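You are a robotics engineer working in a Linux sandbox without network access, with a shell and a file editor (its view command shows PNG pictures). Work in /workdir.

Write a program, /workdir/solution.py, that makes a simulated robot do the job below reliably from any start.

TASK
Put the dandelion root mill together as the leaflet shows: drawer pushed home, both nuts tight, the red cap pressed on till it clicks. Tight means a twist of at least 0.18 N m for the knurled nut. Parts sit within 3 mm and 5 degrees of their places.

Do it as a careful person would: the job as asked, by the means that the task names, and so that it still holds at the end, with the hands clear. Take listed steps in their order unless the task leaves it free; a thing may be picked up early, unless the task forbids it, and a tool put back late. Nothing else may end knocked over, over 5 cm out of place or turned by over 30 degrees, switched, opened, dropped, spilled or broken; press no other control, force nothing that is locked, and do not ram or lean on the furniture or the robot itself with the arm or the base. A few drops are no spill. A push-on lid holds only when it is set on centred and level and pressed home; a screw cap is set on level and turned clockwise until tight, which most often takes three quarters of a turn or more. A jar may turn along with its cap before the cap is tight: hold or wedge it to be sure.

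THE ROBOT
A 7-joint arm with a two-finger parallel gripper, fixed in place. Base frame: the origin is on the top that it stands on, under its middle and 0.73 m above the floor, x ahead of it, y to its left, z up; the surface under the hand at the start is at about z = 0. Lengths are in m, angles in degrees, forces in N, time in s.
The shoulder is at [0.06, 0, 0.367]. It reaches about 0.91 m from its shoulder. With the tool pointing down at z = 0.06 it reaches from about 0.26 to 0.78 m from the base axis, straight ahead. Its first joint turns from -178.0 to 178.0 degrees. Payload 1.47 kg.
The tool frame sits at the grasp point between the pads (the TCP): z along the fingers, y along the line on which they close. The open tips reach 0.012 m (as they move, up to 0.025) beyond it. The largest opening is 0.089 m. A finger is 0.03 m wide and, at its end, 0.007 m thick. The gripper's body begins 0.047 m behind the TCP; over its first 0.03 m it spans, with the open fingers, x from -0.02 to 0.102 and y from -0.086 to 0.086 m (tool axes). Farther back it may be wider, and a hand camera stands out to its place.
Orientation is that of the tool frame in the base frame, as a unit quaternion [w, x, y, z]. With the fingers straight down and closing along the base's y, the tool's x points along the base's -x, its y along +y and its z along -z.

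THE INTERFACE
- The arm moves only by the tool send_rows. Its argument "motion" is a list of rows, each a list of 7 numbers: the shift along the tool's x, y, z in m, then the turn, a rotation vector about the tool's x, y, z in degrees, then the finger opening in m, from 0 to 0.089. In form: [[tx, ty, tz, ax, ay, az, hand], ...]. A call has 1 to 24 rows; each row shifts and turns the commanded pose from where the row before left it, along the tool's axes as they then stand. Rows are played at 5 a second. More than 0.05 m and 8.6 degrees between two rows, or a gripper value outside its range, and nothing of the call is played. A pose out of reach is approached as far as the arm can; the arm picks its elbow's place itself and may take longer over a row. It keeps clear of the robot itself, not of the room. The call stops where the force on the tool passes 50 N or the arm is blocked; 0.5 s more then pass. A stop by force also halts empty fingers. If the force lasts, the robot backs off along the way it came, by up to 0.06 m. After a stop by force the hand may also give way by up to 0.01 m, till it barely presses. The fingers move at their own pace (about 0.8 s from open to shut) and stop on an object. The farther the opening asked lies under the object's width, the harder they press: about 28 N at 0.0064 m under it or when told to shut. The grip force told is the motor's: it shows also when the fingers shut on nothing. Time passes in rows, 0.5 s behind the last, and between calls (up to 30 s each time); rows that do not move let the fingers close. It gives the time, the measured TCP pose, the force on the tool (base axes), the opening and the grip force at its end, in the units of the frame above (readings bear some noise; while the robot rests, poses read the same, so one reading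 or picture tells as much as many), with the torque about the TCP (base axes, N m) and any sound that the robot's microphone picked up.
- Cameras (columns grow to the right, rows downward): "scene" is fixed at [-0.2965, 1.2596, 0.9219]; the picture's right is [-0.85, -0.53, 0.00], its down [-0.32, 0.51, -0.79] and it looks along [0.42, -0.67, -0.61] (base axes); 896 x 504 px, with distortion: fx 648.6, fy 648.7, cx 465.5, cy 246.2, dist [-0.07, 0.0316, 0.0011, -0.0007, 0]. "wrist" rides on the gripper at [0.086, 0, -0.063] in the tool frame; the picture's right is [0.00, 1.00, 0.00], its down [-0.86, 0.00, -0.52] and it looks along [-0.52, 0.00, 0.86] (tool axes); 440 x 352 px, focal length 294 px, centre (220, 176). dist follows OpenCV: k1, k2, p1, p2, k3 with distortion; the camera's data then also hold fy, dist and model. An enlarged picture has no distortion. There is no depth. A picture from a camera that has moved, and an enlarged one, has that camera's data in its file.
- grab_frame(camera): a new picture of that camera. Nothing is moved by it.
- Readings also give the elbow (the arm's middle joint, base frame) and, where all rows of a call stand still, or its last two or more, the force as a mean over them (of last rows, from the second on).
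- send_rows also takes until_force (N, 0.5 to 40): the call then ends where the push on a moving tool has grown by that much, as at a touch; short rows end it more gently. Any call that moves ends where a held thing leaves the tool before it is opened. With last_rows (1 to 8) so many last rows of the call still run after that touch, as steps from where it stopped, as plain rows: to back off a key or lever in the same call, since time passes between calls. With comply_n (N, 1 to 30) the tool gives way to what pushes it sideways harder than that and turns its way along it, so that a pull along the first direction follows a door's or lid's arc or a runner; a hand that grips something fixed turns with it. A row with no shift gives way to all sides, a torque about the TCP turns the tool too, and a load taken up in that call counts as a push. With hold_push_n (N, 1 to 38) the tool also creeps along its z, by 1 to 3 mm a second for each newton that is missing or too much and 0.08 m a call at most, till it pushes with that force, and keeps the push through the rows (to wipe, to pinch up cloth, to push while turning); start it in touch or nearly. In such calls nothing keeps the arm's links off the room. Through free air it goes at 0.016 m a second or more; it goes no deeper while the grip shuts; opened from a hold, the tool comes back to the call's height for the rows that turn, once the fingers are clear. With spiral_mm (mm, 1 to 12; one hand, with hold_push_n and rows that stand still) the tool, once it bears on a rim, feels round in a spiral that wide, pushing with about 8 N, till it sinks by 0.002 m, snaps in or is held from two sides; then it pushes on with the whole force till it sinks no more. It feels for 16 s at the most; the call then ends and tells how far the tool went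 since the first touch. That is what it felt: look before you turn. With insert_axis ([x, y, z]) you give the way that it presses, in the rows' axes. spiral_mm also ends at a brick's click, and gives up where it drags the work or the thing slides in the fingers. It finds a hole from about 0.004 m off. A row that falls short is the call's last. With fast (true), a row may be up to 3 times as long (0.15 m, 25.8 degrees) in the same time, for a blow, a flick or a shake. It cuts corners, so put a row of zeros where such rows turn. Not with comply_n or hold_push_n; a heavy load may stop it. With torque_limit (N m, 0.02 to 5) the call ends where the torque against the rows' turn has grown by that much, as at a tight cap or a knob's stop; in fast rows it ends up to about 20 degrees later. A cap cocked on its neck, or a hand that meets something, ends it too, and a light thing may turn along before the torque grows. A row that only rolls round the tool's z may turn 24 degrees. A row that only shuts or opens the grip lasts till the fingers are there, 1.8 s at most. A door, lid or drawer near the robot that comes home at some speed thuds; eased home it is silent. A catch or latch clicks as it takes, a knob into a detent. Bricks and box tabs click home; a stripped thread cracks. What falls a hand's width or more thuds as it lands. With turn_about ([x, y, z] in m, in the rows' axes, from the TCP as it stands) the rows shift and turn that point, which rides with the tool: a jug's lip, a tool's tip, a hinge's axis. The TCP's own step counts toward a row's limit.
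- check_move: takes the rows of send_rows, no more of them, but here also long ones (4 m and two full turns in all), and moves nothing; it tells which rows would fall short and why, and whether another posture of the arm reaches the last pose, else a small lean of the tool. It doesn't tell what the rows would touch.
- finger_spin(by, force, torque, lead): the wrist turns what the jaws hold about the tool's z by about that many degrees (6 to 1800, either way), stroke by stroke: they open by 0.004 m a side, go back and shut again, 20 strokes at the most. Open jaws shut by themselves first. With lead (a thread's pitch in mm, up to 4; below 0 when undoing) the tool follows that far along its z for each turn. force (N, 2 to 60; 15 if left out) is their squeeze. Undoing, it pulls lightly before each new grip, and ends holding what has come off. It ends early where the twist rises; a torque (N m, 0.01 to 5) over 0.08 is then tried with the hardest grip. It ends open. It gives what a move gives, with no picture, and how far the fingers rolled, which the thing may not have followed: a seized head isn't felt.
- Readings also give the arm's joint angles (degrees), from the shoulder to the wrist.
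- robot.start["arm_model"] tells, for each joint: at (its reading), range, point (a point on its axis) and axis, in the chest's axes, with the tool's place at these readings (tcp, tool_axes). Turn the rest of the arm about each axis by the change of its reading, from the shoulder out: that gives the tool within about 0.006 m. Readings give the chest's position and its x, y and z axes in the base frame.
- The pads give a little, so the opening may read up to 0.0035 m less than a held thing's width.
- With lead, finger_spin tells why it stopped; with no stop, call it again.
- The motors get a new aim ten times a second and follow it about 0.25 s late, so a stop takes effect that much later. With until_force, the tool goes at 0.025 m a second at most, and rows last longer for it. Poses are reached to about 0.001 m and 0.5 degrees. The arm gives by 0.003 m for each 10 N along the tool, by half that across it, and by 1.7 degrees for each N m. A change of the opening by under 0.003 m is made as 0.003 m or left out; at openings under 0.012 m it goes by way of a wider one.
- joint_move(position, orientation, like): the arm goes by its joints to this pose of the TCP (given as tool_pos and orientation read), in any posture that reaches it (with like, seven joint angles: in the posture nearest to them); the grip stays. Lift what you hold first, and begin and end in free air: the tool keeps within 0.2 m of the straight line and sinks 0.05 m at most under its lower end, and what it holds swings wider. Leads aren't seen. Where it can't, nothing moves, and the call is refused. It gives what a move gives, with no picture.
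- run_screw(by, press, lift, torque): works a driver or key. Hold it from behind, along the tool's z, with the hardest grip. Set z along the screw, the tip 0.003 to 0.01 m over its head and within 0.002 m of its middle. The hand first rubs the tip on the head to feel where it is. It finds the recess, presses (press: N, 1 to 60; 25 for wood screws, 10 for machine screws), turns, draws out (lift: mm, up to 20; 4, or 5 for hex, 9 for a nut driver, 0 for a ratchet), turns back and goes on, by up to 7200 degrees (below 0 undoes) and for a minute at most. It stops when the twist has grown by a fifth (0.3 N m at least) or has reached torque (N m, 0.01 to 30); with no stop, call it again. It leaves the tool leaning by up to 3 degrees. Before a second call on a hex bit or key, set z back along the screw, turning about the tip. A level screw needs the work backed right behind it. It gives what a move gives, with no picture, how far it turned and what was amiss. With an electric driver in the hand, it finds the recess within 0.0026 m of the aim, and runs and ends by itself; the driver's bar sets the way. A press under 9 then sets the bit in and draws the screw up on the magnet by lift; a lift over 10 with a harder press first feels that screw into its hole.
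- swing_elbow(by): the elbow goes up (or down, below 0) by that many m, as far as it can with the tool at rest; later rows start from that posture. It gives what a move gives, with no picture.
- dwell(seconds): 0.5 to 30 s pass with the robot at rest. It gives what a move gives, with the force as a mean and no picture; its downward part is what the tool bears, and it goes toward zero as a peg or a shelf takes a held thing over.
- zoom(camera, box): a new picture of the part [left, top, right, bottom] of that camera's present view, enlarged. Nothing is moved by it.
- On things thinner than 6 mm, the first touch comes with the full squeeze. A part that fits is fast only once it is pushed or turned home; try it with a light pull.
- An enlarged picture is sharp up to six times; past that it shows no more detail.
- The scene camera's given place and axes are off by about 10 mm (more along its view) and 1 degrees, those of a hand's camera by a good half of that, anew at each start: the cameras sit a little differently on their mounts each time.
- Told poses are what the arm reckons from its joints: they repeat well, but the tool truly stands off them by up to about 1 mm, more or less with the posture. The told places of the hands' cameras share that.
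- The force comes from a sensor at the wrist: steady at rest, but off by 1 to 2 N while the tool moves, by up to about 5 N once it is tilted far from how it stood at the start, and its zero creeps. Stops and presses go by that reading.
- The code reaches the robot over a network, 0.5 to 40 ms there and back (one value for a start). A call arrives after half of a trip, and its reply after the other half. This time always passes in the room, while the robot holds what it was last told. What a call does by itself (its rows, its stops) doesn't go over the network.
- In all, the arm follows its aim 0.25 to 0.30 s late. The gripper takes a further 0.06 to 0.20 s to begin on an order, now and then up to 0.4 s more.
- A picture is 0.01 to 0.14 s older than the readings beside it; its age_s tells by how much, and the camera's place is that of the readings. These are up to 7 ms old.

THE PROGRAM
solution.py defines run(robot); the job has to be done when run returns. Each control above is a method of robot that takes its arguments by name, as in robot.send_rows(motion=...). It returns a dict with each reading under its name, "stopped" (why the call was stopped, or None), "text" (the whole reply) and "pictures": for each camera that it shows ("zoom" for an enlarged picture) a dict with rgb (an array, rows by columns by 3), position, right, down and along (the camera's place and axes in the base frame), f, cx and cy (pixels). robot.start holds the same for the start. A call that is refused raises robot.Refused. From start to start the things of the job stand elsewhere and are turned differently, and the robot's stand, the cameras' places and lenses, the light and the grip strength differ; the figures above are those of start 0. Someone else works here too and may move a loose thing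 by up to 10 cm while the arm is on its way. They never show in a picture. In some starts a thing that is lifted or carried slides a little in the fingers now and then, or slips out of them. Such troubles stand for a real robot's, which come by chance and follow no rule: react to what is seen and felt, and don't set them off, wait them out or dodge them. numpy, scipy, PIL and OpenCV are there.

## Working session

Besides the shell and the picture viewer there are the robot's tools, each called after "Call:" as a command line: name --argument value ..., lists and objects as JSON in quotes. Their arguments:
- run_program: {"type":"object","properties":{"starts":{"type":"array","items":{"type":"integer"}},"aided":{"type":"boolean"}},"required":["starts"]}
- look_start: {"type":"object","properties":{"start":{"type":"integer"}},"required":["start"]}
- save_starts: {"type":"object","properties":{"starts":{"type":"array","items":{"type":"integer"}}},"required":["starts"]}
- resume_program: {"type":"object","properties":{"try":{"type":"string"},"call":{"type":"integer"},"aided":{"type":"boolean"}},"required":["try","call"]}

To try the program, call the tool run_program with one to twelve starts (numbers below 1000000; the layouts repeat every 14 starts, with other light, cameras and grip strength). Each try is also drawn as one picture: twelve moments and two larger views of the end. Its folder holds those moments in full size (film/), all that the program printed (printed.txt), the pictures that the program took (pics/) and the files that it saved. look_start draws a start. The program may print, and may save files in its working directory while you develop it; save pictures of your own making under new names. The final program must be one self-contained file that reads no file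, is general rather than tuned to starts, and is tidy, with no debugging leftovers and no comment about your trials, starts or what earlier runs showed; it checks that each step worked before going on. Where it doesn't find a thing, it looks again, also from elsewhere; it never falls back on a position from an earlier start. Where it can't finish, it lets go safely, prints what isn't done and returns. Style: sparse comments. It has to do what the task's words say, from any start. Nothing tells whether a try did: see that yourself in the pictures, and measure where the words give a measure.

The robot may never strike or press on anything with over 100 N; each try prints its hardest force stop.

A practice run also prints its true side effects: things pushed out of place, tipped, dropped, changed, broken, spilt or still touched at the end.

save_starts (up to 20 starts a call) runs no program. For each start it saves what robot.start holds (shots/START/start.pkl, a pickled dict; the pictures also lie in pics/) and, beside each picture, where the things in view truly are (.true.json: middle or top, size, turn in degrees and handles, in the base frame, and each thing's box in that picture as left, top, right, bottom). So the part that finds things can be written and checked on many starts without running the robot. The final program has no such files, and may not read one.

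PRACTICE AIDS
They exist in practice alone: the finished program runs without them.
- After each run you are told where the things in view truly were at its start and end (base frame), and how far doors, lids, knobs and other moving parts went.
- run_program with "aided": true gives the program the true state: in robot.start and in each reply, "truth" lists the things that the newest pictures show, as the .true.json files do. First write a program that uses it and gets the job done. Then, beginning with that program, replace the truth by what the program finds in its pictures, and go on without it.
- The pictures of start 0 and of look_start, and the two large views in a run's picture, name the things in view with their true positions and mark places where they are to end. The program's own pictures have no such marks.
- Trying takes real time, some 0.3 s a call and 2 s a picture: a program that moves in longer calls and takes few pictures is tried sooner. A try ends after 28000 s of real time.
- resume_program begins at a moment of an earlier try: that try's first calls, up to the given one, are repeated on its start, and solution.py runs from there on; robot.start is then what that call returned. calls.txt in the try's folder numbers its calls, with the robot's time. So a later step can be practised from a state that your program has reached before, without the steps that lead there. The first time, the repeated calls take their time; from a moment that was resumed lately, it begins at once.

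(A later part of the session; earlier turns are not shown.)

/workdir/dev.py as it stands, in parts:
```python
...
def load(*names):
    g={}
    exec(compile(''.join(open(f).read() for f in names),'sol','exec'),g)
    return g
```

```bash
cd /workdir && cat src/f_hands.py
```

```text
# ---------------------------------------------------------------- taking things up and setting them down

HOVER, SLACK = 80.0, 14.0


class Handling(Bench):
    """Takes things up, keeps track of how they sit in the fingers, and puts them aside."""

    def grasp_pose(self, pose, grip, side, pitch):
        """The tool's pose on a thing; when it is pitched, the fingers' low corner takes the tips' place."""
        side += yaw_of(pose)
        tips = apply(pose, grip.point) - heading(side) * pitch / 4 + UP * 15 * abs(np.sin(np.radians(pitch)))
        return tool_down(tips, side, pitch) @ at(z=-tip_depth(grip.width))

    def clear_way(self, thing, tool, width):
        """The hand's room on its way in to a pose, where the arm can follow that way."""
        way = [tool @ at(z=-back) for back in (0, HOVER / 2, HOVER)]
        if any(self.arm.chain.solve(pose) is None for pose in way[::2]):
            return -1.0
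        return min(self.room(pose, width + SLACK, [thing, thing.base]) for pose in way)

    def best_grasp(self, thing, grips, pitches, suits=lambda hold, grip: True):
        """The handiest free way to grip a thing, as grip, side and pitch."""
        def effort(option):
            roll = self.arm.chain.roll(self.grasp_pose(thing.pose, *option))
            return 4 * abs(option[2]) + 0.2 * abs(wrap(roll - 50 * thing.misses)) + max(0, abs(roll) - 90) + 10 * grips.index(option[0])

        best = (3.0, None)
        for option in sorted(((g, side, pitch) for g in grips for side in g.sides for pitch in pitches), key=effort):
            tool, width = self.grasp_pose(thing.pose, *option), option[0].width
            room = self.clear_way(thing, tool, width)
            if room > best[0] and clearance(hand(round(width + SLACK)), tool, thing.model, thing.pose) > 0.5:
                if suits(inverse(tool) @ thing.pose, option[0]):
                    best = (room, option)
            if best[0] > 12:
                break
        return best[1]

    def inspect(self, thing):
        """Measures a thing from close by; tells whether it is about where it was thought to be."""
        view = self.picture(thing.model, thing.pose, 16)
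        others = self.fixtures + self.bodies([thing, thing.rider])
        found = sightings_of(thing.kind, [Plan(view, thing.middle, thing.model.radius + 40)], self.colour, others)
        if not found or found[0][0] < 0.45:
            return False
        pose = fit(thing.model, found[0][1], [view], 1.5, FLAT, others)[0]
        turned = wrap(yaw_of(pose) - yaw_of(thing.pose), thing.kind.period) if thing.kind.period else 0.0
        thing.pose = at(*pose[:3, 3], yaw_of(thing.pose) + turned)
        return True

    def take(self, thing, choose):
        """Grips a thing in the way that `choose` gives; tells whether it gave one."""
        arm = self.arm
        for _ in range(6):
            option, before = choose(), thing.pose
            if option is None:
                return False
            self.travel(self.grasp_pose(thing.pose, *option) @ at(z=-HOVER))
            arm.fingers(max(option[0].width + SLACK, 60))
            if not self.inspect(thing.base):
                thing.misses += 1
                self.find([thing.base], thing.middle * (1, 1, 0))
            elif apart(before, thing.pose) < 8 and abs(wrap(yaw_of(thing.pose) - yaw_of(before))) < 8:
                self.close_on(thing, self.grasp_pose(thing.pose, *option), option[0])
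                return True
        raise Trouble(f"the {thing.kind.name} couldn't be made out from close by")

    def close_on(self, thing, tool, grip):
        arm = self.arm
        arm.fingers(grip.width + SLACK)
        above = thing.kind.height - grip.point[2] + 8
        reached = arm.move(tool @ at(z=-max(above, 30)), step=15) and arm.move(tool, step=2.5, until_force=5)
        if reached or apart(arm.pose, tool) < 2.5:
            arm.fingers(grip.width - 8)
            if -5 < arm.gap - grip.width < 3:
                self.held, self.hold, self.width = thing, inverse(arm.pose) @ thing.pose, grip.width
                return thing.leave_base()
            arm.fingers(grip.width + SLACK)
        arm.move(arm.aim @ at(z=-HOVER), step=15)
        thing.misses += 1
        raise Trouble(f"the {thing.kind.name} wasn't gripped")

    def holding(self):
        return self.held is not None and self.arm.gap > max(self.width - 6, 1.5)

    def lift(self):
        """Raises the held thing a little, and draws it out sideways if it lies under the robot's stand."""
        arm, thing = self.arm, self.held
        start = raised(arm.aim, 25 if thing.kind is SPINDLE else 8)
        out = unit((thing.middle - np.clip(thing.middle, (-100, -100, 0), (100, 180, 0))) * (1, 1, 0))
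        for way in range(0, 100, 10):
            end = shifted(start, out * way)
            if all(clearance(thing.model, raised(end, up) @ self.hold, STAND, np.eye(4)) > 8 for up in (20, 45, 70)):
                break
        if not arm.follow([start, end], step=6):
            raise Trouble(f"the {thing.kind.name} didn't come up ({arm.stopped})")

    def check_hold(self):
        """Measures how the held thing sits in the fingers, in which it may have slid or turned."""
        thing, tool = self.held, self.arm.pose
        if not self.holding():
            raise Trouble(f"the {thing.kind.name} slipped out of the fingers")
        pose = tool @ self.hold
        view = self.picture(thing.model, pose, 12)
        pinch = tool @ at(z=tip_depth(self.width) - 6)
        firm, firm_share = fit(thing.model, pose, [view], 2, (2, 2, 0.3, 0.3, 0.3, 1), (), pinch)
        slid = [fit(thing.model, pinch @ frame((0, 0, down), (0, turn, 0)) @ inverse(pinch) @ pose, [view], 3,
                    (4, 2, 4, 1, 8, 1), (), pinch) for down in (0, 5, 10) for turn in (0, -8, 8)]
        loose, loose_share = max(slid, key=lambda f: f[1])
        best, share = (loose, loose_share) if loose_share > firm_share + 0.1 else (firm, firm_share)
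        if share < 0.3:
            raise Trouble(f"the {thing.kind.name} couldn't be made out in the fingers")
        self.hold = inverse(tool) @ best

    def let_go(self, back=HOVER):
        """Opens the fingers a little and draws them off the thing."""
        arm, thing = self.arm, self.held
        thing.pose = arm.pose @ self.hold
        self.held = None
        arm.fingers(self.width + 9)
        arm.move(arm.aim @ at(z=-back), step=12)

    def free_spots(self, thing):
        """Poses on the bench in front of the mill, away from other things, with the nearest to the thing first."""
        chain, middle = self.arm.chain, thing.model.middle * (1, 1, 0)
        places = apply(self.mill.pose, [(x, y, 0) for x in range(-270, 331, 30) for y in range(-280, 61, 30)])
        places = [p for p in places if 290 < np.linalg.norm(p - chain.hub) < 600]
        keep_off = self.fixtures + self.bodies([thing]) + [(DRAWER_WAY, self.mill.pose)] * (not self.drawer.fitted)
        for margin in (45, 25):
            for place in sorted(places, key=lambda p: np.linalg.norm(p - thing.middle)):
                for yaw in range(0, 360, 30):
                    pose = at(*place[:2], 0, chain.bearing(place) + yaw) @ frame(-middle)
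                    if abs(chain.roll(pose @ inverse(self.hold))) < 100:
                        if min(clearance(thing.model, pose, *other) for other in keep_off) > margin:
                            yield pose
                        break

    def put_aside(self):
        """Sets the held thing down on a free spot within easy reach."""
        arm, thing = self.arm, self.held
        for pose in self.free_spots(thing):
            if self.clear_way(thing, pose @ inverse(self.hold), self.width) > 12:
                break
        else:
            raise Trouble(f"there is no free spot for the {thing.kind.name}")
        self.travel(raised(pose, 25) @ inverse(self.hold))
        self.check_hold()
        arm.move(raised(pose, 8) @ inverse(self.hold), step=10)
        arm.move(raised(pose, -4) @ inverse(self.hold), step=1, until_force=3)
        self.let_go()
        thing.pose = upright(thing.pose)

    def shift(self, thing):
        """Moves a thing to a free spot, with a leaning hand if it lies far out or close to the stand."""
        grips = thing.kind.spare_grips + thing.kind.grips
        if not self.take(thing, lambda: self.best_grasp(thing, grips, (0, -15, 15, -25, 25, -35, 35, -45))):
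            raise Trouble(f"the {thing.kind.name} can't be reached")
        self.lift()
        self.put_aside()
```

```bash
cd /workdir && cat src/g_mill.py tmp/log.py
```

```text
# ---------------------------------------------------------------- the job

class Assembly(Handling):
    """The leaflet's steps. Seats are poses in the mill's frame."""

    def __init__(self, robot):
        super().__init__(robot)
        self.drawer, self.holder, self.hopper, self.bridge = Thing(DRAWER), Thing(HOLDER), Thing(HOPPER), Thing(BRIDGE)
        self.crank, self.burr, self.nuts = Thing(CRANK), Thing(BURR), [Thing(NUT), Thing(NUT)]
        self.collar, self.cap, self.spindle = Thing(COLLAR), Thing(CAP), Thing(SPINDLE)
        self.loose = [self.drawer, self.holder, self.hopper, self.bridge, self.crank, self.burr, *self.nuts, self.collar, self.cap]
        self.things += self.loose + [self.spindle]
        self.spindle.base, self.holder.rider = self.holder, self.spindle

    def seatings(self, thing, hold, width, seat, rise):
        """The seat's turns that the hand can serve with this hold, the handiest first."""
        def effort(pose):
            tool = self.mill.pose @ pose @ inverse(hold)
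            room = min(self.room(raised(tool, up), width + 9, [thing]) for up in (0, rise / 2, rise))
            reached = all(self.arm.chain.solve(raised(tool, up)) is not None for up in (0, rise))
            return abs(self.arm.chain.roll(tool)) + 6 * max(0, 12 - room) if reached and room > 0.5 else np.inf

        poses = [seat @ at(yaw=yaw) for yaw in range(0, 360, thing.kind.period or 15)]
        rated = sorted(((effort(pose), k) for k, pose in enumerate(poses)))
        return [poses[k] for cost, k in rated if cost < np.inf]

    def fetch(self, thing, seat, rise):
        """Takes a thing up with the fingers straight down; gives the seat as turned to suit that grip."""
        def suits(hold, grip):
            return not thing.kind.period or self.seatings(thing, hold, grip.width, seat, rise)

        if thing.pose is None:
            self.find([thing.base])
        if not self.take(thing, lambda: self.best_grasp(thing, thing.kind.grips, (0,), suits)):
            self.shift(thing)
            raise Again()
        self.lift()
        return self.seatings(thing, self.hold, self.width, seat, rise)[0]

    def line_up(self, seat, rise):
        """Carries the held thing over its seat and measures it and the mill with the camera at rest there."""
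        self.travel(self.mill.pose @ raised(seat, rise) @ inverse(self.hold))
        self.check_hold()
        return self.measure_mill()

    def measure_mill(self):
        """The mill's pose as the camera shows it from here, which takes out the arm's own errors."""
        others = self.bodies([self.mill, self.held]) + ([(self.held.model, self.arm.pose @ self.hold)] if self.held else [])
        mill, share = fit(IRONWORK, self.mill.pose, [self.picture()], 2.5, (3, 3, 1, FIXED, FIXED, 1), others)
        return mill if share > 0.4 else self.mill.pose

    def height_over(self, seat):
        return (inverse(seat) @ self.arm.pose @ self.hold)[2, 3]

    def ease(self, zero):
        """Gives way to what pushes the hand sideways."""
        self.arm.dwell()
        push = (self.arm.force - zero) * (1, 1, 0)
        if np.linalg.norm(push) > 1.5:
            self.arm.move(shifted(self.arm.aim, 0.15 * push))

    def lower(self, seat, entry, tolerance=4):
        """Lowers the held thing onto its seat, feeling round for the hole wherever it catches on a rim."""
        arm = self.arm
        arm.move(raised(seat, entry + 4) @ inverse(self.hold), step=10)
        arm.rest()
        zero = arm.force
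        for _ in range(6):
            arm.move(raised(arm.aim, -self.height_over(seat) - 1.5), step=1.2, until_force=4)
            if self.height_over(seat) < tolerance:
                return self.ease(zero)
            arm.send([[0] * 6], hold_push_n=10, spiral_mm=4)
            if self.height_over(seat) < tolerance:
                return self.ease(zero)
            self.ease(zero)
        raise Trouble(f"the {self.held.kind.name} didn't go down on its seat")

    def confirm(self, thing, seat):
        """Checks in a picture that a thing sits on its seat."""
        pose = self.mill.pose @ seat
        view = self.picture(thing.model, pose, 10)
        seen, share = fit(thing.model, pose, [view], 3, (2, 2, 2, 2, 2, 3), self.bodies([thing]))
        thing.pose, thing.fitted = pose, True

    def stack(self, thing, seat, entry, short=0.0):
        """Sets a thing on a seat that it starts to pass onto at the height `entry` over it."""
        seat = self.fetch(thing, raised(seat, short), entry + 20)
        mill = self.line_up(seat, entry + 20)
        self.lower(mill @ seat, entry)
        self.let_go()
        self.confirm(thing, raised(seat, -short))

    def square_up(self):
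        """Squeezes the spindle's square, which turns it into line with the mill."""
        arm = self.arm
        tools = [self.mill.pose @ tool_down((0, 0, 167), side) @ at(z=-tip_depth(7)) for side in range(0, 360, 90)]
        tool = min(tools, key=lambda pose: abs(arm.chain.roll(pose)))
        arm.fingers(24)
        self.travel(raised(tool, 40))
        mill = self.measure_mill()
        arm.move(mill @ inverse(self.mill.pose) @ tool, step=4, until_force=5)
        arm.fingers(0)
        arm.fingers(24)
        arm.move(raised(arm.aim, 50), step=15)

    def slide_drawer_in(self):
        """Enters the drawer on a slope, which takes it over low things that lie before the mill."""
        arm, drawer = self.arm, self.drawer
        way = [frame((0, y, 23.5 - 0.096 * (y + 115)), (-5.5, 0, 0)) for y in (-148, -124, -100)] + [at(0, -88, FOOT + 2.5)]
        for thing in self.loose[1:]:
            if min(clearance(drawer.model, self.mill.pose @ pose, thing.model, thing.pose) for pose in way) < 3:
                self.shift(thing)
        self.fetch(drawer, way[0], 40)
        mill = self.line_up(way[0], 40)
        poses = [mill @ pose @ inverse(self.hold) for pose in way]
        if not (arm.move(poses[0], step=4, until_force=5) and arm.follow(poses[1:], step=2.5, turn=1.5, until_force=6)):
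            arm.move(poses[0], step=8)
            raise Trouble("the drawer caught on its way in")
        arm.move(raised(poses[-1], -3.5), step=1, until_force=3)
        self.let_go()
        drawer.fitted = True

    def push_drawer_home(self):
        arm, drawer = self.arm, self.drawer
        home = self.mill.pose @ at(0, -50, FOOT)
        arm.fingers(0)
        for side, reach in ((-90, 15), (0, 7), (180, 7)):
            end = home @ tool_down((0, -26 - reach, 20), side) @ at(z=-tip_depth(0))
            start = shifted(end, -55 * home[:3, 1])
            if all(arm.chain.solve(pose) is not None and self.room(pose, 0, [drawer]) > 3 for pose in (start, end)):
                break
        self.travel(raised(start, 30))
        arm.move(start, step=4, until_force=5)
        arm.move(shifted(end, -6 * home[:3, 1]), step=4, until_force=30)
        arm.move(shifted(end, 5 * home[:3, 1]), step=1, until_force=12)
        arm.dwell()
        arm.follow([shifted(end, -12 * home[:3, 1]), raised(shifted(end, -30 * home[:3, 1]), 70)], step=12)
        self.confirm(drawer, at(0, -50, FOOT))

    def screw_nut(self, nut, x):
        arm = self.arm
        seat = self.fetch(nut, at(x, 0, 136), 35)
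        mill = self.line_up(seat, 35)
        seat = mill @ seat
        arm.move(raised(seat, 17) @ inverse(self.hold), step=10)
        arm.rest()
        arm.move(raised(seat, -1) @ inverse(self.hold), step=1, until_force=3)
        arm.dwell()
        for _ in range(3):
            arm.read(self.robot.finger_spin(by=1800, force=15, torque=0.3, lead=1.0))
            arm.aim = arm.pose
            if "twist" in arm.text or arm.stopped:
                break
        self.let_go()
        self.confirm(nut, at(x, 0, 136))

    def press_cap(self):
        arm = self.arm
        seat = self.fetch(self.cap, at(z=176), 32)
        mill = self.line_up(seat, 32)
        self.lower(mill @ seat, 11, 7)
        arm.send([[0] * 6] * 10, hold_push_n=37)
        self.let_go()
        self.confirm(self.cap, seat)

    def build(self):
        self.locate_mill()
        self.find(self.loose)
        steps = [self.slide_drawer_in, self.push_drawer_home,
                 lambda: self.stack(self.burr, at(z=SOCKET), 8),
                 lambda: self.stack(self.spindle, at(z=66), 29),
                 lambda: self.stack(self.hopper, at(z=DECK), 100, 5),
                 lambda: self.stack(self.bridge, at(z=128), 59),
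                 lambda: self.screw_nut(self.nuts[0], -STUD_X), lambda: self.screw_nut(self.nuts[1], STUD_X),
                 lambda: self.stack(self.collar, at(z=148), 39),
                 self.square_up, lambda: self.stack(self.crank, at(z=164), 23), self.press_cap]
        for step in steps:
            for _ in range(3):
                try:
                    step()
                    break
                except Again:
                    pass


    pass


def run(robot):
    Assembly(robot).build()


# ======== dev logging (not part of the final program)
import pickle as _pk, re as _re, traceback as _tb, time as _time, sys as _sys
np.set_printoptions(precision=1, suppress=True, linewidth=200)
_L = open('log.txt', 'w'); _PICS = []; _S = dict(n=0, A=None, pic=None)
def _log(*a):
    print(_re.sub(r'(?<=\S) +', ' ', ' '.join(map(str, (_S['n'], *a)))).replace('[ ', '[').replace(' ]', ']').replace('-0. ', '0 ').replace('-0.]', '0]').replace('0. ', '0 ').replace('0.]', '0]'), file=_L, flush=True)
_KNOWN = ('clock', 'tool_pos', 'orientation', 'ft_force', 'ft_torque', 'finger_gap', 'finger_force', 'joint angles', 'elbow', 'chest', 'joints allow', 'mean force', 'out of reach, approached as far as the arm can: row 1')
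class _Spy:
    def __init__(s, r): s._r = r; s.start = r.start; s.Refused = r.Refused
    def __getattr__(s, name):
        f = getattr(s._r, name)
        def g(**k):
            _S['n'] += 1
            out = f(**k); A = _S['A']
            if name in ('zoom', 'grab_frame'):
                _S['pic'] = _S['n']
                if out.get('truth'): _S['truth'] = out['truth']
                return out
            extra = ' | '.join(l for l in out['text'].split('\n') if l.strip() and not l.startswith(_KNOWN))
            opts = {a: b for a, b in k.items() if a not in ('motion', 'position', 'orientation', 'like', 'seconds')}
            p = np.array(out['tool_pos']) * 1000
            if A is not None and A.mill.pose is not None: p = apply(inverse(A.mill.pose), p)
            for a, b in (('the force on the tool changed by as much as was asked', 'FORCE'), ("; the commanded pose now lies on the row's line, as far along as the tool got", '')):
                extra = extra.replace(a, b)
            F = np.array(out['ft_force'])
            if A is not None and A.mill.pose is not None: F = F @ A.mill.pose[:3, :3]
            if name != 'swing_elbow' and (set(opts) - {'until_force'} or extra or np.linalg.norm(F) > 2.5):
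                _log(f"  {name[:6]}{len(k.get('motion', '')) or ''} {','.join(f'{a[:5]}={b}' for a, b in opts.items())} m={p} F={F} Tz={out['ft_torque'][2]} g={out['finger_gap']*1000:.1f} {extra[:420]}")
            return out
        return g
def _d(a, b):
    d = inverse(a) @ b; return f"{d[:3,3]} {rotvec(d)}"
def _wrap(cls, name, after=None):
    f = getattr(cls, name)
    def g(self, *a, **k):
        names = [x.kind.name for x in a if isinstance(x, Thing)]
        if name not in ('check_hold', 'let_go', 'lower', 'close_on'): _log(name, *names)
        st = dict(hold=self.hold, pose=a[0].pose if names else None)
        r = f(self, *a, **k)
        if after: after(self, a, r, st)
        return r
    setattr(cls, name, g)
_fit = fit
def fit(model, pose, views, reach=4.0, spreads=FLAT, others=(), about=None):
    r = _fit(model, pose, views, reach, spreads, others, about)
    who = _sys._getframe(1).f_code.co_name
    if who not in ('rate', '<listcomp>', 'find_mill', 'find_leaflet') and not (who == 'check_hold' and reach > 2.5):
        _log(f"    fit {who} pic {_S['pic']}: {_d(pose, r[0])} share {r[1]:.2f}")
        _PICS.append(dict(n=_S['pic'], who=who, pic=dict(views[0].picture), mount=views[0].mount.copy(), before=pose, after=r[0],
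                          model=[k for k, v in globals().items() if v is model or getattr(v, 'model', None) is model][:1],
                          tool=_S['A'].arm.pose, gap=_S['A'].arm.gap))
    return r
for _n in ('stack', 'shift', 'put_aside', 'find', 'screw_nut', 'press_cap', 'slide_drawer_in', 'push_drawer_home', 'let_go', 'lower'):
    if hasattr(Assembly, _n): _wrap(Assembly, _n)
_wrap(Assembly, 'close_on', lambda s, a, r, st: _log('    hold', s.hold[:3, 3], rotvec(s.hold), 'gap', round(s.arm.gap, 1), 'q', s.arm.joints[[2, 6]]))
_wrap(Assembly, 'check_hold', lambda s, a, r, st: _log('    hold', s.hold[:3, 3], 'change', _d(st['hold'], s.hold), 'q', s.arm.joints[[2, 6]]))
_wrap(Assembly, 'locate_mill', lambda s, a, r, st: _log('    mill', s.mill.pose[:3, 3], yaw_of(s.mill.pose), 'mount', s.mount[:3, 3], rotvec(s.mount)))
_init = Assembly.__init__
def _i(self, robot):
    _init(self, robot); _S['A'] = self
Assembly.__init__ = _i
_ti = Trouble.__init__
def _t(self, *a):
    _log('TROUBLE', *a); Exception.__init__(self, *a)
Trouble.__init__ = _t
_run = run
def run(robot):
    t0 = _time.time()
    try:
        _run(_Spy(robot))
    except Exception:
        _log(_tb.format_exc()); print(_tb.format_exc()[-600:])
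    finally:
        A = _S['A']
        _pk.dump(dict(pics=_PICS, mill=A.mill.pose, mount=A.mount), open('log.pkl', 'wb'))
        _log('real', _time.time() - t0)
```

```bash
cd /workdir && ls runs && cat runs/011*/log.txt | cut -c1-260 | head -150
```

```text
001_start0
003_start4
004_start0
005_start0
006_start0
006_start3
007_start0
007_start1
008_start1
008_start2
008_start4
008_start5
008_start6
008_start7
008_start8
009_start10
009_start11
009_start12
009_start13
009_start3
009_start9
010_start3
011_start3
0 locate_mill
20 mill [420.9 371.6 0.3] -0.12152927786959919 mount [0 1. 6.4] [-0.5 0 0.1]
20 find
37 slide_drawer_in
41 fit inspect pic 41: [0.2 0 0.3] [0 0 0] share 0.67
45 hold [-19.8 -1.4 58.6] [179.7 0 -0.4] gap 10.9 q [5.6 -59.8]
50 fit check_hold pic 50: [1.5 -0.7 0.3] [0.1 0.5 -0.4] share 0.58
50 hold [-18.3 -0.7 58.3] change [1.5 -0.7 0.3] [0.1 0.5 -0.4] q [-15.2 32.7]
51 fit measure_mill pic 51: [0.5 -0.4 0.1] [0 0 0.2] share 1.00
55 send_r4 until=3 m=[18.9 -88.7 70.2] F=[0.5 0.1 -0.5] Tz=-0.01 g=10.9 stopped in row 3: FORCE
57 push_drawer_home
63 send_r12 until=12 m=[1.3 -92. 53.9] F=[-0.3 -10 2.3] Tz=0.01 g=0.0 
64 dwell m=[1.3 -92. 53.9] F=[-0.2 -10 2.3] Tz=0.0 g=0.0 
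66 fit confirm pic 66: [0.8 1.3 -0.3] [0.8 0.1 0] share 0.84
66 stack ring burr
70 fit inspect pic 70: [0 0 0.1] [0 0 0] share 0.93
74 hold [-0.5 -0.9 34.6] [173.6 -47.1 0.1] gap 40.2 q [-6.2 12.9]
78 fit check_hold pic 78: [-2.2 -1.1 0.1] [0.1 0 -0.4] share 0.96
78 hold [-1.8 1.2 34.5] change [-2.2 -1.1 0.1] [0.1 0 -0.4] q [1.4 17.]
79 fit measure_mill pic 79: [0.1 -0.2 0.4] [0 0 0] share 0.79
82 send_r12 until=4 m=[1.4 1.7 109.3] F=[-0.8 -1.3 2.2] Tz=-0.06 g=40.2 
83 dwell m=[1.4 1.7 109.2] F=[-0.3 -0.9 2.5] Tz=-0.06 g=40.2 
86 fit confirm pic 86: [0.7 -0.5 0.9] [0 -0.1 0] share 0.92
86 stack spindle
90 fit inspect pic 90: [0 0 0] [0 0 0] share 0.83
94 hold [-0.7 0.2 103.6] [-179.9 0 0] gap 10.1 q [-5.5 31.6]
98 fit check_hold pic 98: [-1.6 -0.8 0.6] [-0.3 -0.4 -0.6] share 0.59
98 hold [-1.1 0.7 100.4] change [-0.4 -0.5 3.2] [0.2 -0.1 0.5] q [12. -40.4]
99 fit measure_mill pic 99: [0.1 0 0.1] [0 0 0] share 0.79
103 send_r6 until=4 m=[-1. 1.8 168.6] F=[0.4 -0.4 0.3] Tz=-0.02 g=10.1 stopped in row 6: FORCE
107 fit confirm pic 107: [0 -0.3 -0.6] [0.1 -0.4 -0.7] share 0.85
107 stack hopper
111 fit inspect pic 111: [0 0 0.1] [0 0 3.7] share 0.90
115 send_r1 m=[-116.3 -167.9 57.] F=[-0.4 -0.4 3.4] Tz=-0.04 g=59.3 
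115 hold [-0.1 -0.1 56.2] [-166.2 -69.1 0.2] gap 59.3 q [4.7 2.7]
119 fit check_hold pic 119: [1.1 -1. -0.4] [0.1 0 0] share 0.89
119 hold [0 1.3 56.6] change [1.1 -1. -0.4] [0.1 0 0] q [15.6 3.8]
120 fit measure_mill pic 120: [0.1 0.2 0.3] [0 0 0] share 0.80
130 fit confirm pic 130: [0.4 0.2 0.9] [0.2 -0.1 0.6] share 0.90
130 stack bridge
134 fit inspect pic 134: [0 0 0] [0 0 0] share 0.94
138 hold [0 0.5 27.1] [0 179.9 -0.4] gap 21.8 q [-3.8 36.5]
142 fit check_hold pic 142: [0.1 0.2 -0.1] [0 0 -0.1] share 0.80
142 hold [-0.1 0.7 27.2] change [0.1 0.2 -0.1] [0 0 -0.1] q [6.3 47.4]
143 fit measure_mill pic 143: [0.1 -0.2 0] [0 0 -0.1] share 0.88
148 send_r6 until=4 m=[0.5 0.8 155.2] F=[0.1 -0.4 0.1] Tz=-0.01 g=21.8 stopped in row 6: FORCE
152 fit confirm pic 152: [-0.8 -0.3 0.2] [-0.2 -0.1 -0.1] share 0.88
152 screw_nut nut
156 fit inspect pic 156: [0.2 0.1 0.3] [0 0 0] share 0.83
160 hold [-0.2 0.5 30.2] [180 0.4 -0.2] gap 25.4 q [1.7 9.6]
164 fit check_hold pic 164: [-0.6 -0.9 0] [0.1 -0.1 0] share 0.78
164 hold [-0.7 1.4 30.2] change [-0.6 -0.9 0] [0.1 -0.1 0] q [14.7 8.2]
165 fit measure_mill pic 165: [0.2 -0.4 -0.1] [0 0 -0.1] share 0.73
168 send_r18 until=3 m=[-47.2 1. 172.8] F=[0.4 -0.7 0.2] Tz=-0.02 g=25.4 stopped in row 12: FORCE
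170 finger by=1800,force=15,torqu=0.3,lead=1.0 m=[-47.6 0.5 170] F=[0 -0.6 0.4] Tz=-0.01 g=38.2 fingers rolled: 1080.0 | strokes: 7
171 finger by=1800,force=15,torqu=0.3,lead=1.0 m=[-47.8 -0.5 167.5] F=[0.2 -0.7 0.5] Tz=0.0 g=38.2 fingers rolled: 880.0 | strokes: 6
172 finger by=1800,force=15,torqu=0.3,lead=1.0 m=[-47.9 -0.1 166.7] F=[0.1 -0.3 0.5] Tz=-0.01 g=38.6 fingers rolled: 488.0 | strokes: 5 | stopped: the twist at the wrist rose to the torque asked for
175 fit confirm pic 175: [-0.6 0.1 -1.8] [0.7 0.4 2.2] share 0.85
175 screw_nut nut
179 find
197 fit inspect pic 197: [0 0 0] [0 0 5.6] share 0.73
201 hold [0.3 0 30.7] [178.4 -23.3 -0.2] gap 25.7 q [14.9 80.2]
206 fit check_hold pic 206: [-1.6 -1.2 0.1] [0 0.1 0] share 0.74
206 hold [-1. 1.6 30.6] change [-1.6 -1.2 0.1] [0 0.1 0] q [19.9 4.1]
207 fit measure_mill pic 207: [0.3 -0.1 0.2] [0 0 0] share 0.82
210 send_r19 until=3 m=[47. 1.3 174.1] F=[0.3 -0.5 -0.1] Tz=-0.01 g=25.7 stopped in row 12: FORCE
212 finger by=1800,force=15,torqu=0.3,lead=1.0 m=[46.6 0.3 173.3] F=[0.3 -0.5 0.4] Tz=-0.02 g=38.2 fingers rolled: 437.0 | strokes: 7 | stopped: the twist at the wrist rose to the torque asked for
215 fit confirm pic 215: [0.7 0.1 6.4] [0 -1.2 1.4] share 0.72
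215 stack collar
219 fit inspect pic 219: [0.1 0.1 0.2] [0 0 -0.6] share 0.96
223 hold [-0.2 0.8 29.1] [-155.9 -90 0.2] gap 19.5 q [12.2 27.]
227 fit check_hold pic 227: [0.7 -0.6 -0.3] [-0.1 -0.2 0] share 0.93
227 hold [-0.4 1.8 29.4] change [0.7 -0.6 -0.3] [-0.1 -0.2 0] q [12.9 3.8]
228 fit measure_mill pic 228: [0.4 0.1 0.2] [0 0 0] share 0.75
231 send_r24 until=4 m=[-0.3 2. 208.8] F=[0.5 -0.4 1.] Tz=0.0 g=19.5 stopped in row 13: FORCE
232 send_r1 hold_=10,spira=4 m=[-2.1 -0.5 179.4] F=[0 -0.5 1.2] Tz=0.01 g=19.5 the tool went since the first touch: [-0.0021, -0.0028, -0.0295] | stopped in row 1: it sank and bears again, or is held from two sides; the commanded pose is now the measured one
236 fit confirm pic 236: [-0.4 -1. 2.] [1. -3.4 0] share 0.99
240 fit measure_mill pic 240: [0.1 -0.2 0.1] [0 0 -0.1] share 0.72
242 send_r1 m=[-2.1 0.8 192.4] F=[-3.9 -0.8 0.8] Tz=0.01 g=7.0 
244 stack crank
244 shift crank
248 fit inspect pic 248: [-0.1 0 0.2] [0 0 0] share 0.74
252 hold [34.8 1. 27.1] [-0.1 -179.9 0.4] gap 14.0 q [4.6 71.2]
253 put_aside
256 fit check_hold pic 256: [0.1 -0.5 -0.1] [0 0 0] share 0.74
256 hold [34.8 0.5 27.3] change [0 -0.5 -0.1] [0.2 1.9 -0.2] q [3.3 93.5]
258 send_r12 until=3 m=[-233.9 49. 29.3] F=[0.2 -0.4 0.8] Tz=0.01 g=14.0 stopped in row 10: FORCE
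260 stack crank
264 fit inspect pic 264: [-0.2 0 0.4] [0 0 0] share 0.76
268 hold [-0.2 0.5 27.3] [-0.2 -180 0.5] gap 21.8 q [3.8 90.4]
274 fit check_hold pic 274: [1.9 -0.9 -0.1] [0 0.4 -0.1] share 0.93
274 hold [-2.1 -0.4 27.5] change [1.9 -0.9 -0.1] [0 0.4 -0.1] q [10.9 -130.9]
275 fit measure_mill pic 275: [-0.1 -0.1 0.1] [0 0 -0.1] share 0.83
278 send_r24 until=4 m=[-3.1 0.4 205.9] F=[0.2 -0.7 -0.5] Tz=0.0 g=21.8 stopped in row 13: FORCE
279 send_r1 hold_=10,spira=4 m=[-3.8 -0.9 193.1] F=[-3.6 -3.5 14.7] Tz=-0.02 g=21.8 the tool went since the first touch: [-0.001, -0.0017, -0.0011]
280 dwell m=[-3.6 -0.7 193.1] F=[-3. -3.1 14.1] Tz=-0.02 g=21.8 
281 send_r1 m=[-3.6 -0.8 193.1] F=[-1.8 -1.1 13.1] Tz=0.0 g=21.8 
284 fit confirm pic 284: [1.1 -0.6 0.1] [0.3 2.2 -0.6] share 0.79
284 press_cap
289 fit inspect pic 289: [-0.1 -0.4 -0.9] [0 0 0.9] share 0.89
293 hold [-0.8 -1.4 28.4] [-142.6 -109.9 -0.4] gap 17.5 q [6.7 21.5]
297 fit check_hold pic 297: [-0.2 -1.4 -0.1] [0.1 0 0] share 0.38
297 hold [-8.7 0.6 34.] change [-0.1 -8.1 -5.6] [-4.3 1.7 0] q [10.8 3.2]
298 fit measure_mill pic 298: [0 0.1 0] [0 0 0] share 0.84
303 send_r10 hold_=37 m=[6.4 9.3 204.8] F=[-8.7 -8.7 35.2] Tz=-0.05 g=17.5 
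304 send_r1 m=[6.3 9.2 204.7] F=[0.5 -0.9 2.] Tz=0.01 g=26.9 heard: thud, thud
306 fit confirm pic 306: [-1.3 -0.1 -4.3] [2.7 -4.2 0] share 0.21
306 real 760.2344303131104
```

```bash
cd /workdir && cat devlib.py show.py mont.py && ls runs/011*/ && ls runs/011*/film && head -30 runs/011*/calls.txt | cut -c1-200
```

```text
import cv2; cv2.setNumThreads(1)
import pickle, cv2, numpy as np, glob, json, time, sys
for _f in ['src/a_geom.py','src/b_models.py','src/c_vision.py']:
    try: exec(compile(open('/workdir/'+_f).read(),_f,'exec'))
    except FileNotFoundError: pass
from mont import mont
np.set_printoptions(precision=2,suppress=True,linewidth=200)
def draw(view, items, k=2):
    im=np.clip(view.image-20,0,255).astype(np.uint8)[:,:,::-1]
    im=cv2.resize(im,None,fx=k,fy=k,interpolation=cv2.INTER_CUBIC)
    for model,pose in items:
        t=Trace(view,model,pose,[o for o in items if o[0] is not model])
        if len(t.points)<2: continue
        t.match(pose,0.6)
        for p,ok in zip(view.project(apply(pose,t.points)),t.agrees(pose)):
            cv2.circle(im,tuple(np.round(((p+.5)*k-.5)*8).astype(int)),8,(0,255,0) if ok else (255,0,255),-1,cv2.LINE_AA,3)
    return im
def fitdims(make, dims, pose, views, free, mount=None, reach=(3,3,2,1.2,.8,.6,.6), freedom=FLAT):
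    """fit model dimensions: match at fixed correspondences via nearest model point shift"""
    dims=dict(dims)
    from scipy.spatial import cKDTree
    for r in reach:
        m=make(dims)
        tr=[t for t in (Trace(v,m,pose) for v in views) if len(t.points)>5]
        for t in tr: t.match(pose,r)
        shifts=[]
        for key in free:
            d2=dict(dims); d2[key]+=0.01; m2=make(d2); row=[]
            for t in tr:
                e=apply(inverse(pose),t.view.eye)
                P=np.vstack([s.edges(e,m.step)[0] for s in m2.solids]+[s.edges(None,m.step)[0] for s in m2.holes])
                dd,i=cKDTree(P).query(t.points); row.append((P[i]-t.points)/0.01*(dd<0.05)[:,None])
            shifts.append(row)
        base=[t.points.copy() for t in tr]
        def res(d):
            out=[]
            for j,t in enumerate(tr):
                t.points=base[j]+sum(d[12+k]*shifts[k][j] for k in range(len(free)))
                out.append(t.errors(pose@frame(d[:3],d[3:6]),t.view.pose@frame(d[6:9],d[9:12])))
            return np.concatenate(out)
        x=solve(res,tr,np.zeros(12+len(free)),list(freedom)+([5,5,5,1,1,1] if mount is not None else [1e-4]*6)+[2]*len(free))
        pose=pose@frame(x[:3],x[3:6])
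        if mount is not None: mount[:]=mount@frame(x[6:9],x[9:12])
        for k,key in enumerate(free): dims[key]+=x[12+k]
    print({k:round(float(v),2) for k,v in dims.items()}, pose[:3,3], rotvec(pose))
    return dims,pose

def start(i): return pickle.load(open(f'shots/{i}/start.pkl','rb'))

NAMES={'grounds drawer':DRAWER,'ring burr':BURR,'burr spindle':SPINDLE,'mill hopper':HOPPER,'bearing bridge':BRIDGE,'spacer collar':COLLAR,'mill crank':CRANK,'knurled nut':NUT,'spindle cap':CAP}
def truth(i):
    out=[]
    for t in json.load(open(f'/workdir/shots/{i}/pics/000_scene.true.json'))['things']:
        k=NAMES.get(t['name'])
        if k is None: continue
        p=at(t['centre'][0]*1000,t['centre'][1]*1000,0,t['yaw'])
        if k is DRAWER: p=p@at(0,-32)
        if k is CRANK: p=p@at(-39.5,0)
        if k is SPINDLE: k=HOLDER
        out.append((k,p))
    return out
def surveys():
    for d in sorted(glob.glob('/workdir/runs/00[89]_start*'))+['/workdir/runs/007_start0']:
        i=int(d.split('start')[1]); L=pickle.load(open(d+'/log.pkl','rb')); n=L.get('n',4)
        vs=[View(l['pic'],L['mount'],[(finger_screen(round(l['gap'])),l['pose'])]) for l in L['log']]
        yield i,L,vs[:n],vs[n:n+5]
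from devlib import *
# show.py run k pic[:b] ...   (b: draw the pose before the fit)
L=pickle.load(open(glob.glob(f'runs/{sys.argv[1]}*')[0]+'/log.pkl','rb')); k=float(sys.argv[2]); ims=[]
for a in sys.argv[3:]:
    n=int(a.split(':')[0]); r=[p for p in L['pics'] if p['n']==n][-1]
    m=globals()[r['model'][0]]; m=getattr(m,'model',m)
    v=View(r['pic'],r['mount'],[(finger_screen(round(r['gap'])),r['tool'])])
    im=draw(v,[] if a.endswith(':n') else [(m,r['before' if a.endswith(':b') else 'after'])],k*440/v.size[0])
    cv2.putText(im,f"{n} {r['who']}",(4,14),0,0.5,(0,255,255),1); ims.append(cv2.resize(im,(int(440*k),int(352*k))))
c=max(1,min(len(ims),int(1400/(440*k))))
while len(ims)%c: ims.append(ims[0]*0)
cv2.imwrite('tmp/m.png',np.vstack([np.hstack(ims[i:i+c]) for i in range(0,len(ims),c)]))
import sys, cv2, numpy as np
def mont(files, out, cols=3, w=None):
    ims=[cv2.imread(f) if isinstance(f,str) else f for f in files]
    if w:
        ims=[cv2.resize(i,(w,int(i.shape[0]*w/i.shape[1])),interpolation=cv2.INTER_AREA if w<i.shape[1] else cv2.INTER_CUBIC) for i in ims]
    H=max(i.shape[0] for i in ims); W=max(i.shape[1] for i in ims)
    rows=(len(ims)+cols-1)//cols
    o=np.zeros((rows*H,cols*W,3),np.uint8)
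    for k,i in enumerate(ims):
        r,c=divmod(k,cols); o[r*H:r*H+i.shape[0],c*W:c*W+i.shape[1]]=i
        if isinstance(files[k],str):
            t='/'.join(files[k].split('/')[-3:]).replace('pics/','').replace('.png','')
            cv2.putText(o,t,(c*W+3,r*H+12),0,0.4,(0,255,0),1)
    cv2.imwrite(out,o)
if __name__=='__main__':
    mont(sys.argv[4:],sys.argv[1],int(sys.argv[2]),int(sys.argv[3]) or None)
calls.txt
film
film.png
log.pkl
log.txt
pics
printed.txt
solution.py
00_0s.png
01_28s.png
02_45s.png
03_69s.png
04_126s.png
05_155s.png
06_197s.png
07_230s.png
08_290s.png
09_487s.png
10_623s.png
11_748s.png
1 0.0 s grab_frame
2 17.0 s joint_move
3 21.0 s send_rows
4 22.1 s swing_elbow
5 23.1 s dwell
6 23.1 s grab_frame
7 27.7 s send_rows
8 28.8 s swing_elbow
9 29.9 s dwell
10 29.9 s grab_frame
11 34.4 s send_rows
12 35.4 s dwell
13 35.4 s grab_frame
14 39.5 s send_rows
15 40.5 s dwell
16 40.5 s grab_frame
17 44.7 s send_rows
18 45.9 s swing_elbow
19 46.9 s dwell
20 46.9 s grab_frame
21 50.7 s send_rows
22 53.5 s send_rows
23 54.5 s dwell
24 54.6 s grab_frame
25 57.1 s send_rows
26 58.0 s swing_elbow
27 59.0 s dwell
28 59.0 s grab_frame
29 61.6 s send_rows
30 62.6 s dwell
```

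```bash
cd /workdir && python3 -c "
import json
d=json.load(open('shots/3/pics/000_scene.true.json'))
print(d.keys())
for t in d['things']: print(json.dumps(t)[:330])
for k in d:
    if k!='things': print(k, json.dumps(d[k])[:1500])
"; ls pics tmp | head -80
```

```text
dict_keys(['time_s', 'things'])
{"name": "grounds drawer", "centre": [0.25, 0.336, 0.024], "size": [0.1, 0.118, 0.048], "yaw": 127.0, "tilt": 0, "foot_top_z": [0.0, 0.048], "box": [446, 154, 505, 207]}
{"name": "ring burr", "centre": [0.571, 0.224, 0.011], "size": [0.04, 0.046, 0.021], "yaw": -25.0, "tilt": 0, "foot_top_z": [0.0, 0.021], "box": [452, 294, 477, 319]}
{"name": "burr spindle", "centre": [0.598, 0.385, 0.073], "size": [0.025, 0.025, 0.121], "yaw": 1.0, "tilt": 0, "foot_top_z": [0.012, 0.133], "box": [545, 256, 561, 303]}
{"name": "mill hopper", "centre": [0.303, 0.204, 0.023], "size": [0.06, 0.058, 0.046], "yaw": -88.0, "tilt": 0, "foot_top_z": [0.0, 0.046], "box": [410, 189, 439, 223]}
{"name": "bearing bridge", "centre": [0.578, 0.119, 0.01], "size": [0.12, 0.022, 0.02], "yaw": 152.0, "tilt": 0, "foot_top_z": [0.0, 0.02], "box": [393, 296, 425, 353]}
{"name": "spacer collar", "centre": [0.217, 0.494, 0.008], "size": [0.02, 0.02, 0.016], "yaw": 68.0, "tilt": 0, "foot_top_z": [0.0, 0.016], "box": [536, 160, 545, 170]}
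{"name": "mill crank", "centre": [0.317, 0.493, 0.017], "size": [0.101, 0.024, 0.034], "yaw": 175.0, "tilt": 0, "foot_top_z": [0.0, 0.034], "box": [545, 170, 566, 212]}
{"name": "knurled nut", "centre": [0.38, 0.205, 0.008], "size": [0.026, 0.026, 0.015], "yaw": 122.0, "tilt": 0, "foot_top_z": [0.0, 0.015], "box": [426, 230, 439, 242]}
{"name": "knurled nut", "centre": [0.481, 0.207, 0.008], "size": [0.026, 0.026, 0.015], "yaw": 30.0, "tilt": 0, "foot_top_z": [0.0, 0.015], "box": [438, 266, 452, 279]}
{"name": "spindle cap", "centre": [0.136, 0.363, 0.009], "size": [0.018, 0.018, 0.017], "yaw": -124.0, "tilt": 0, "foot_top_z": [0.0, 0.017], "box": [473, 148, 480, 158]}
time_s 0.0
pics:

tmp:
c1.py
c2.py
c3.py
cal0.py
col.py
d2.py
d3.py
d4.py
det.py
feas.py
feas2.py
log.py
m.png
m1.py
m2.png
m2.py
m3.py
m4.py
mills.pkl
mount0.pkl
o0.txt
o1.txt
s1.py
s2.py
s3.py
t1.py
t2.py
t3.py
v.py
x.py
```

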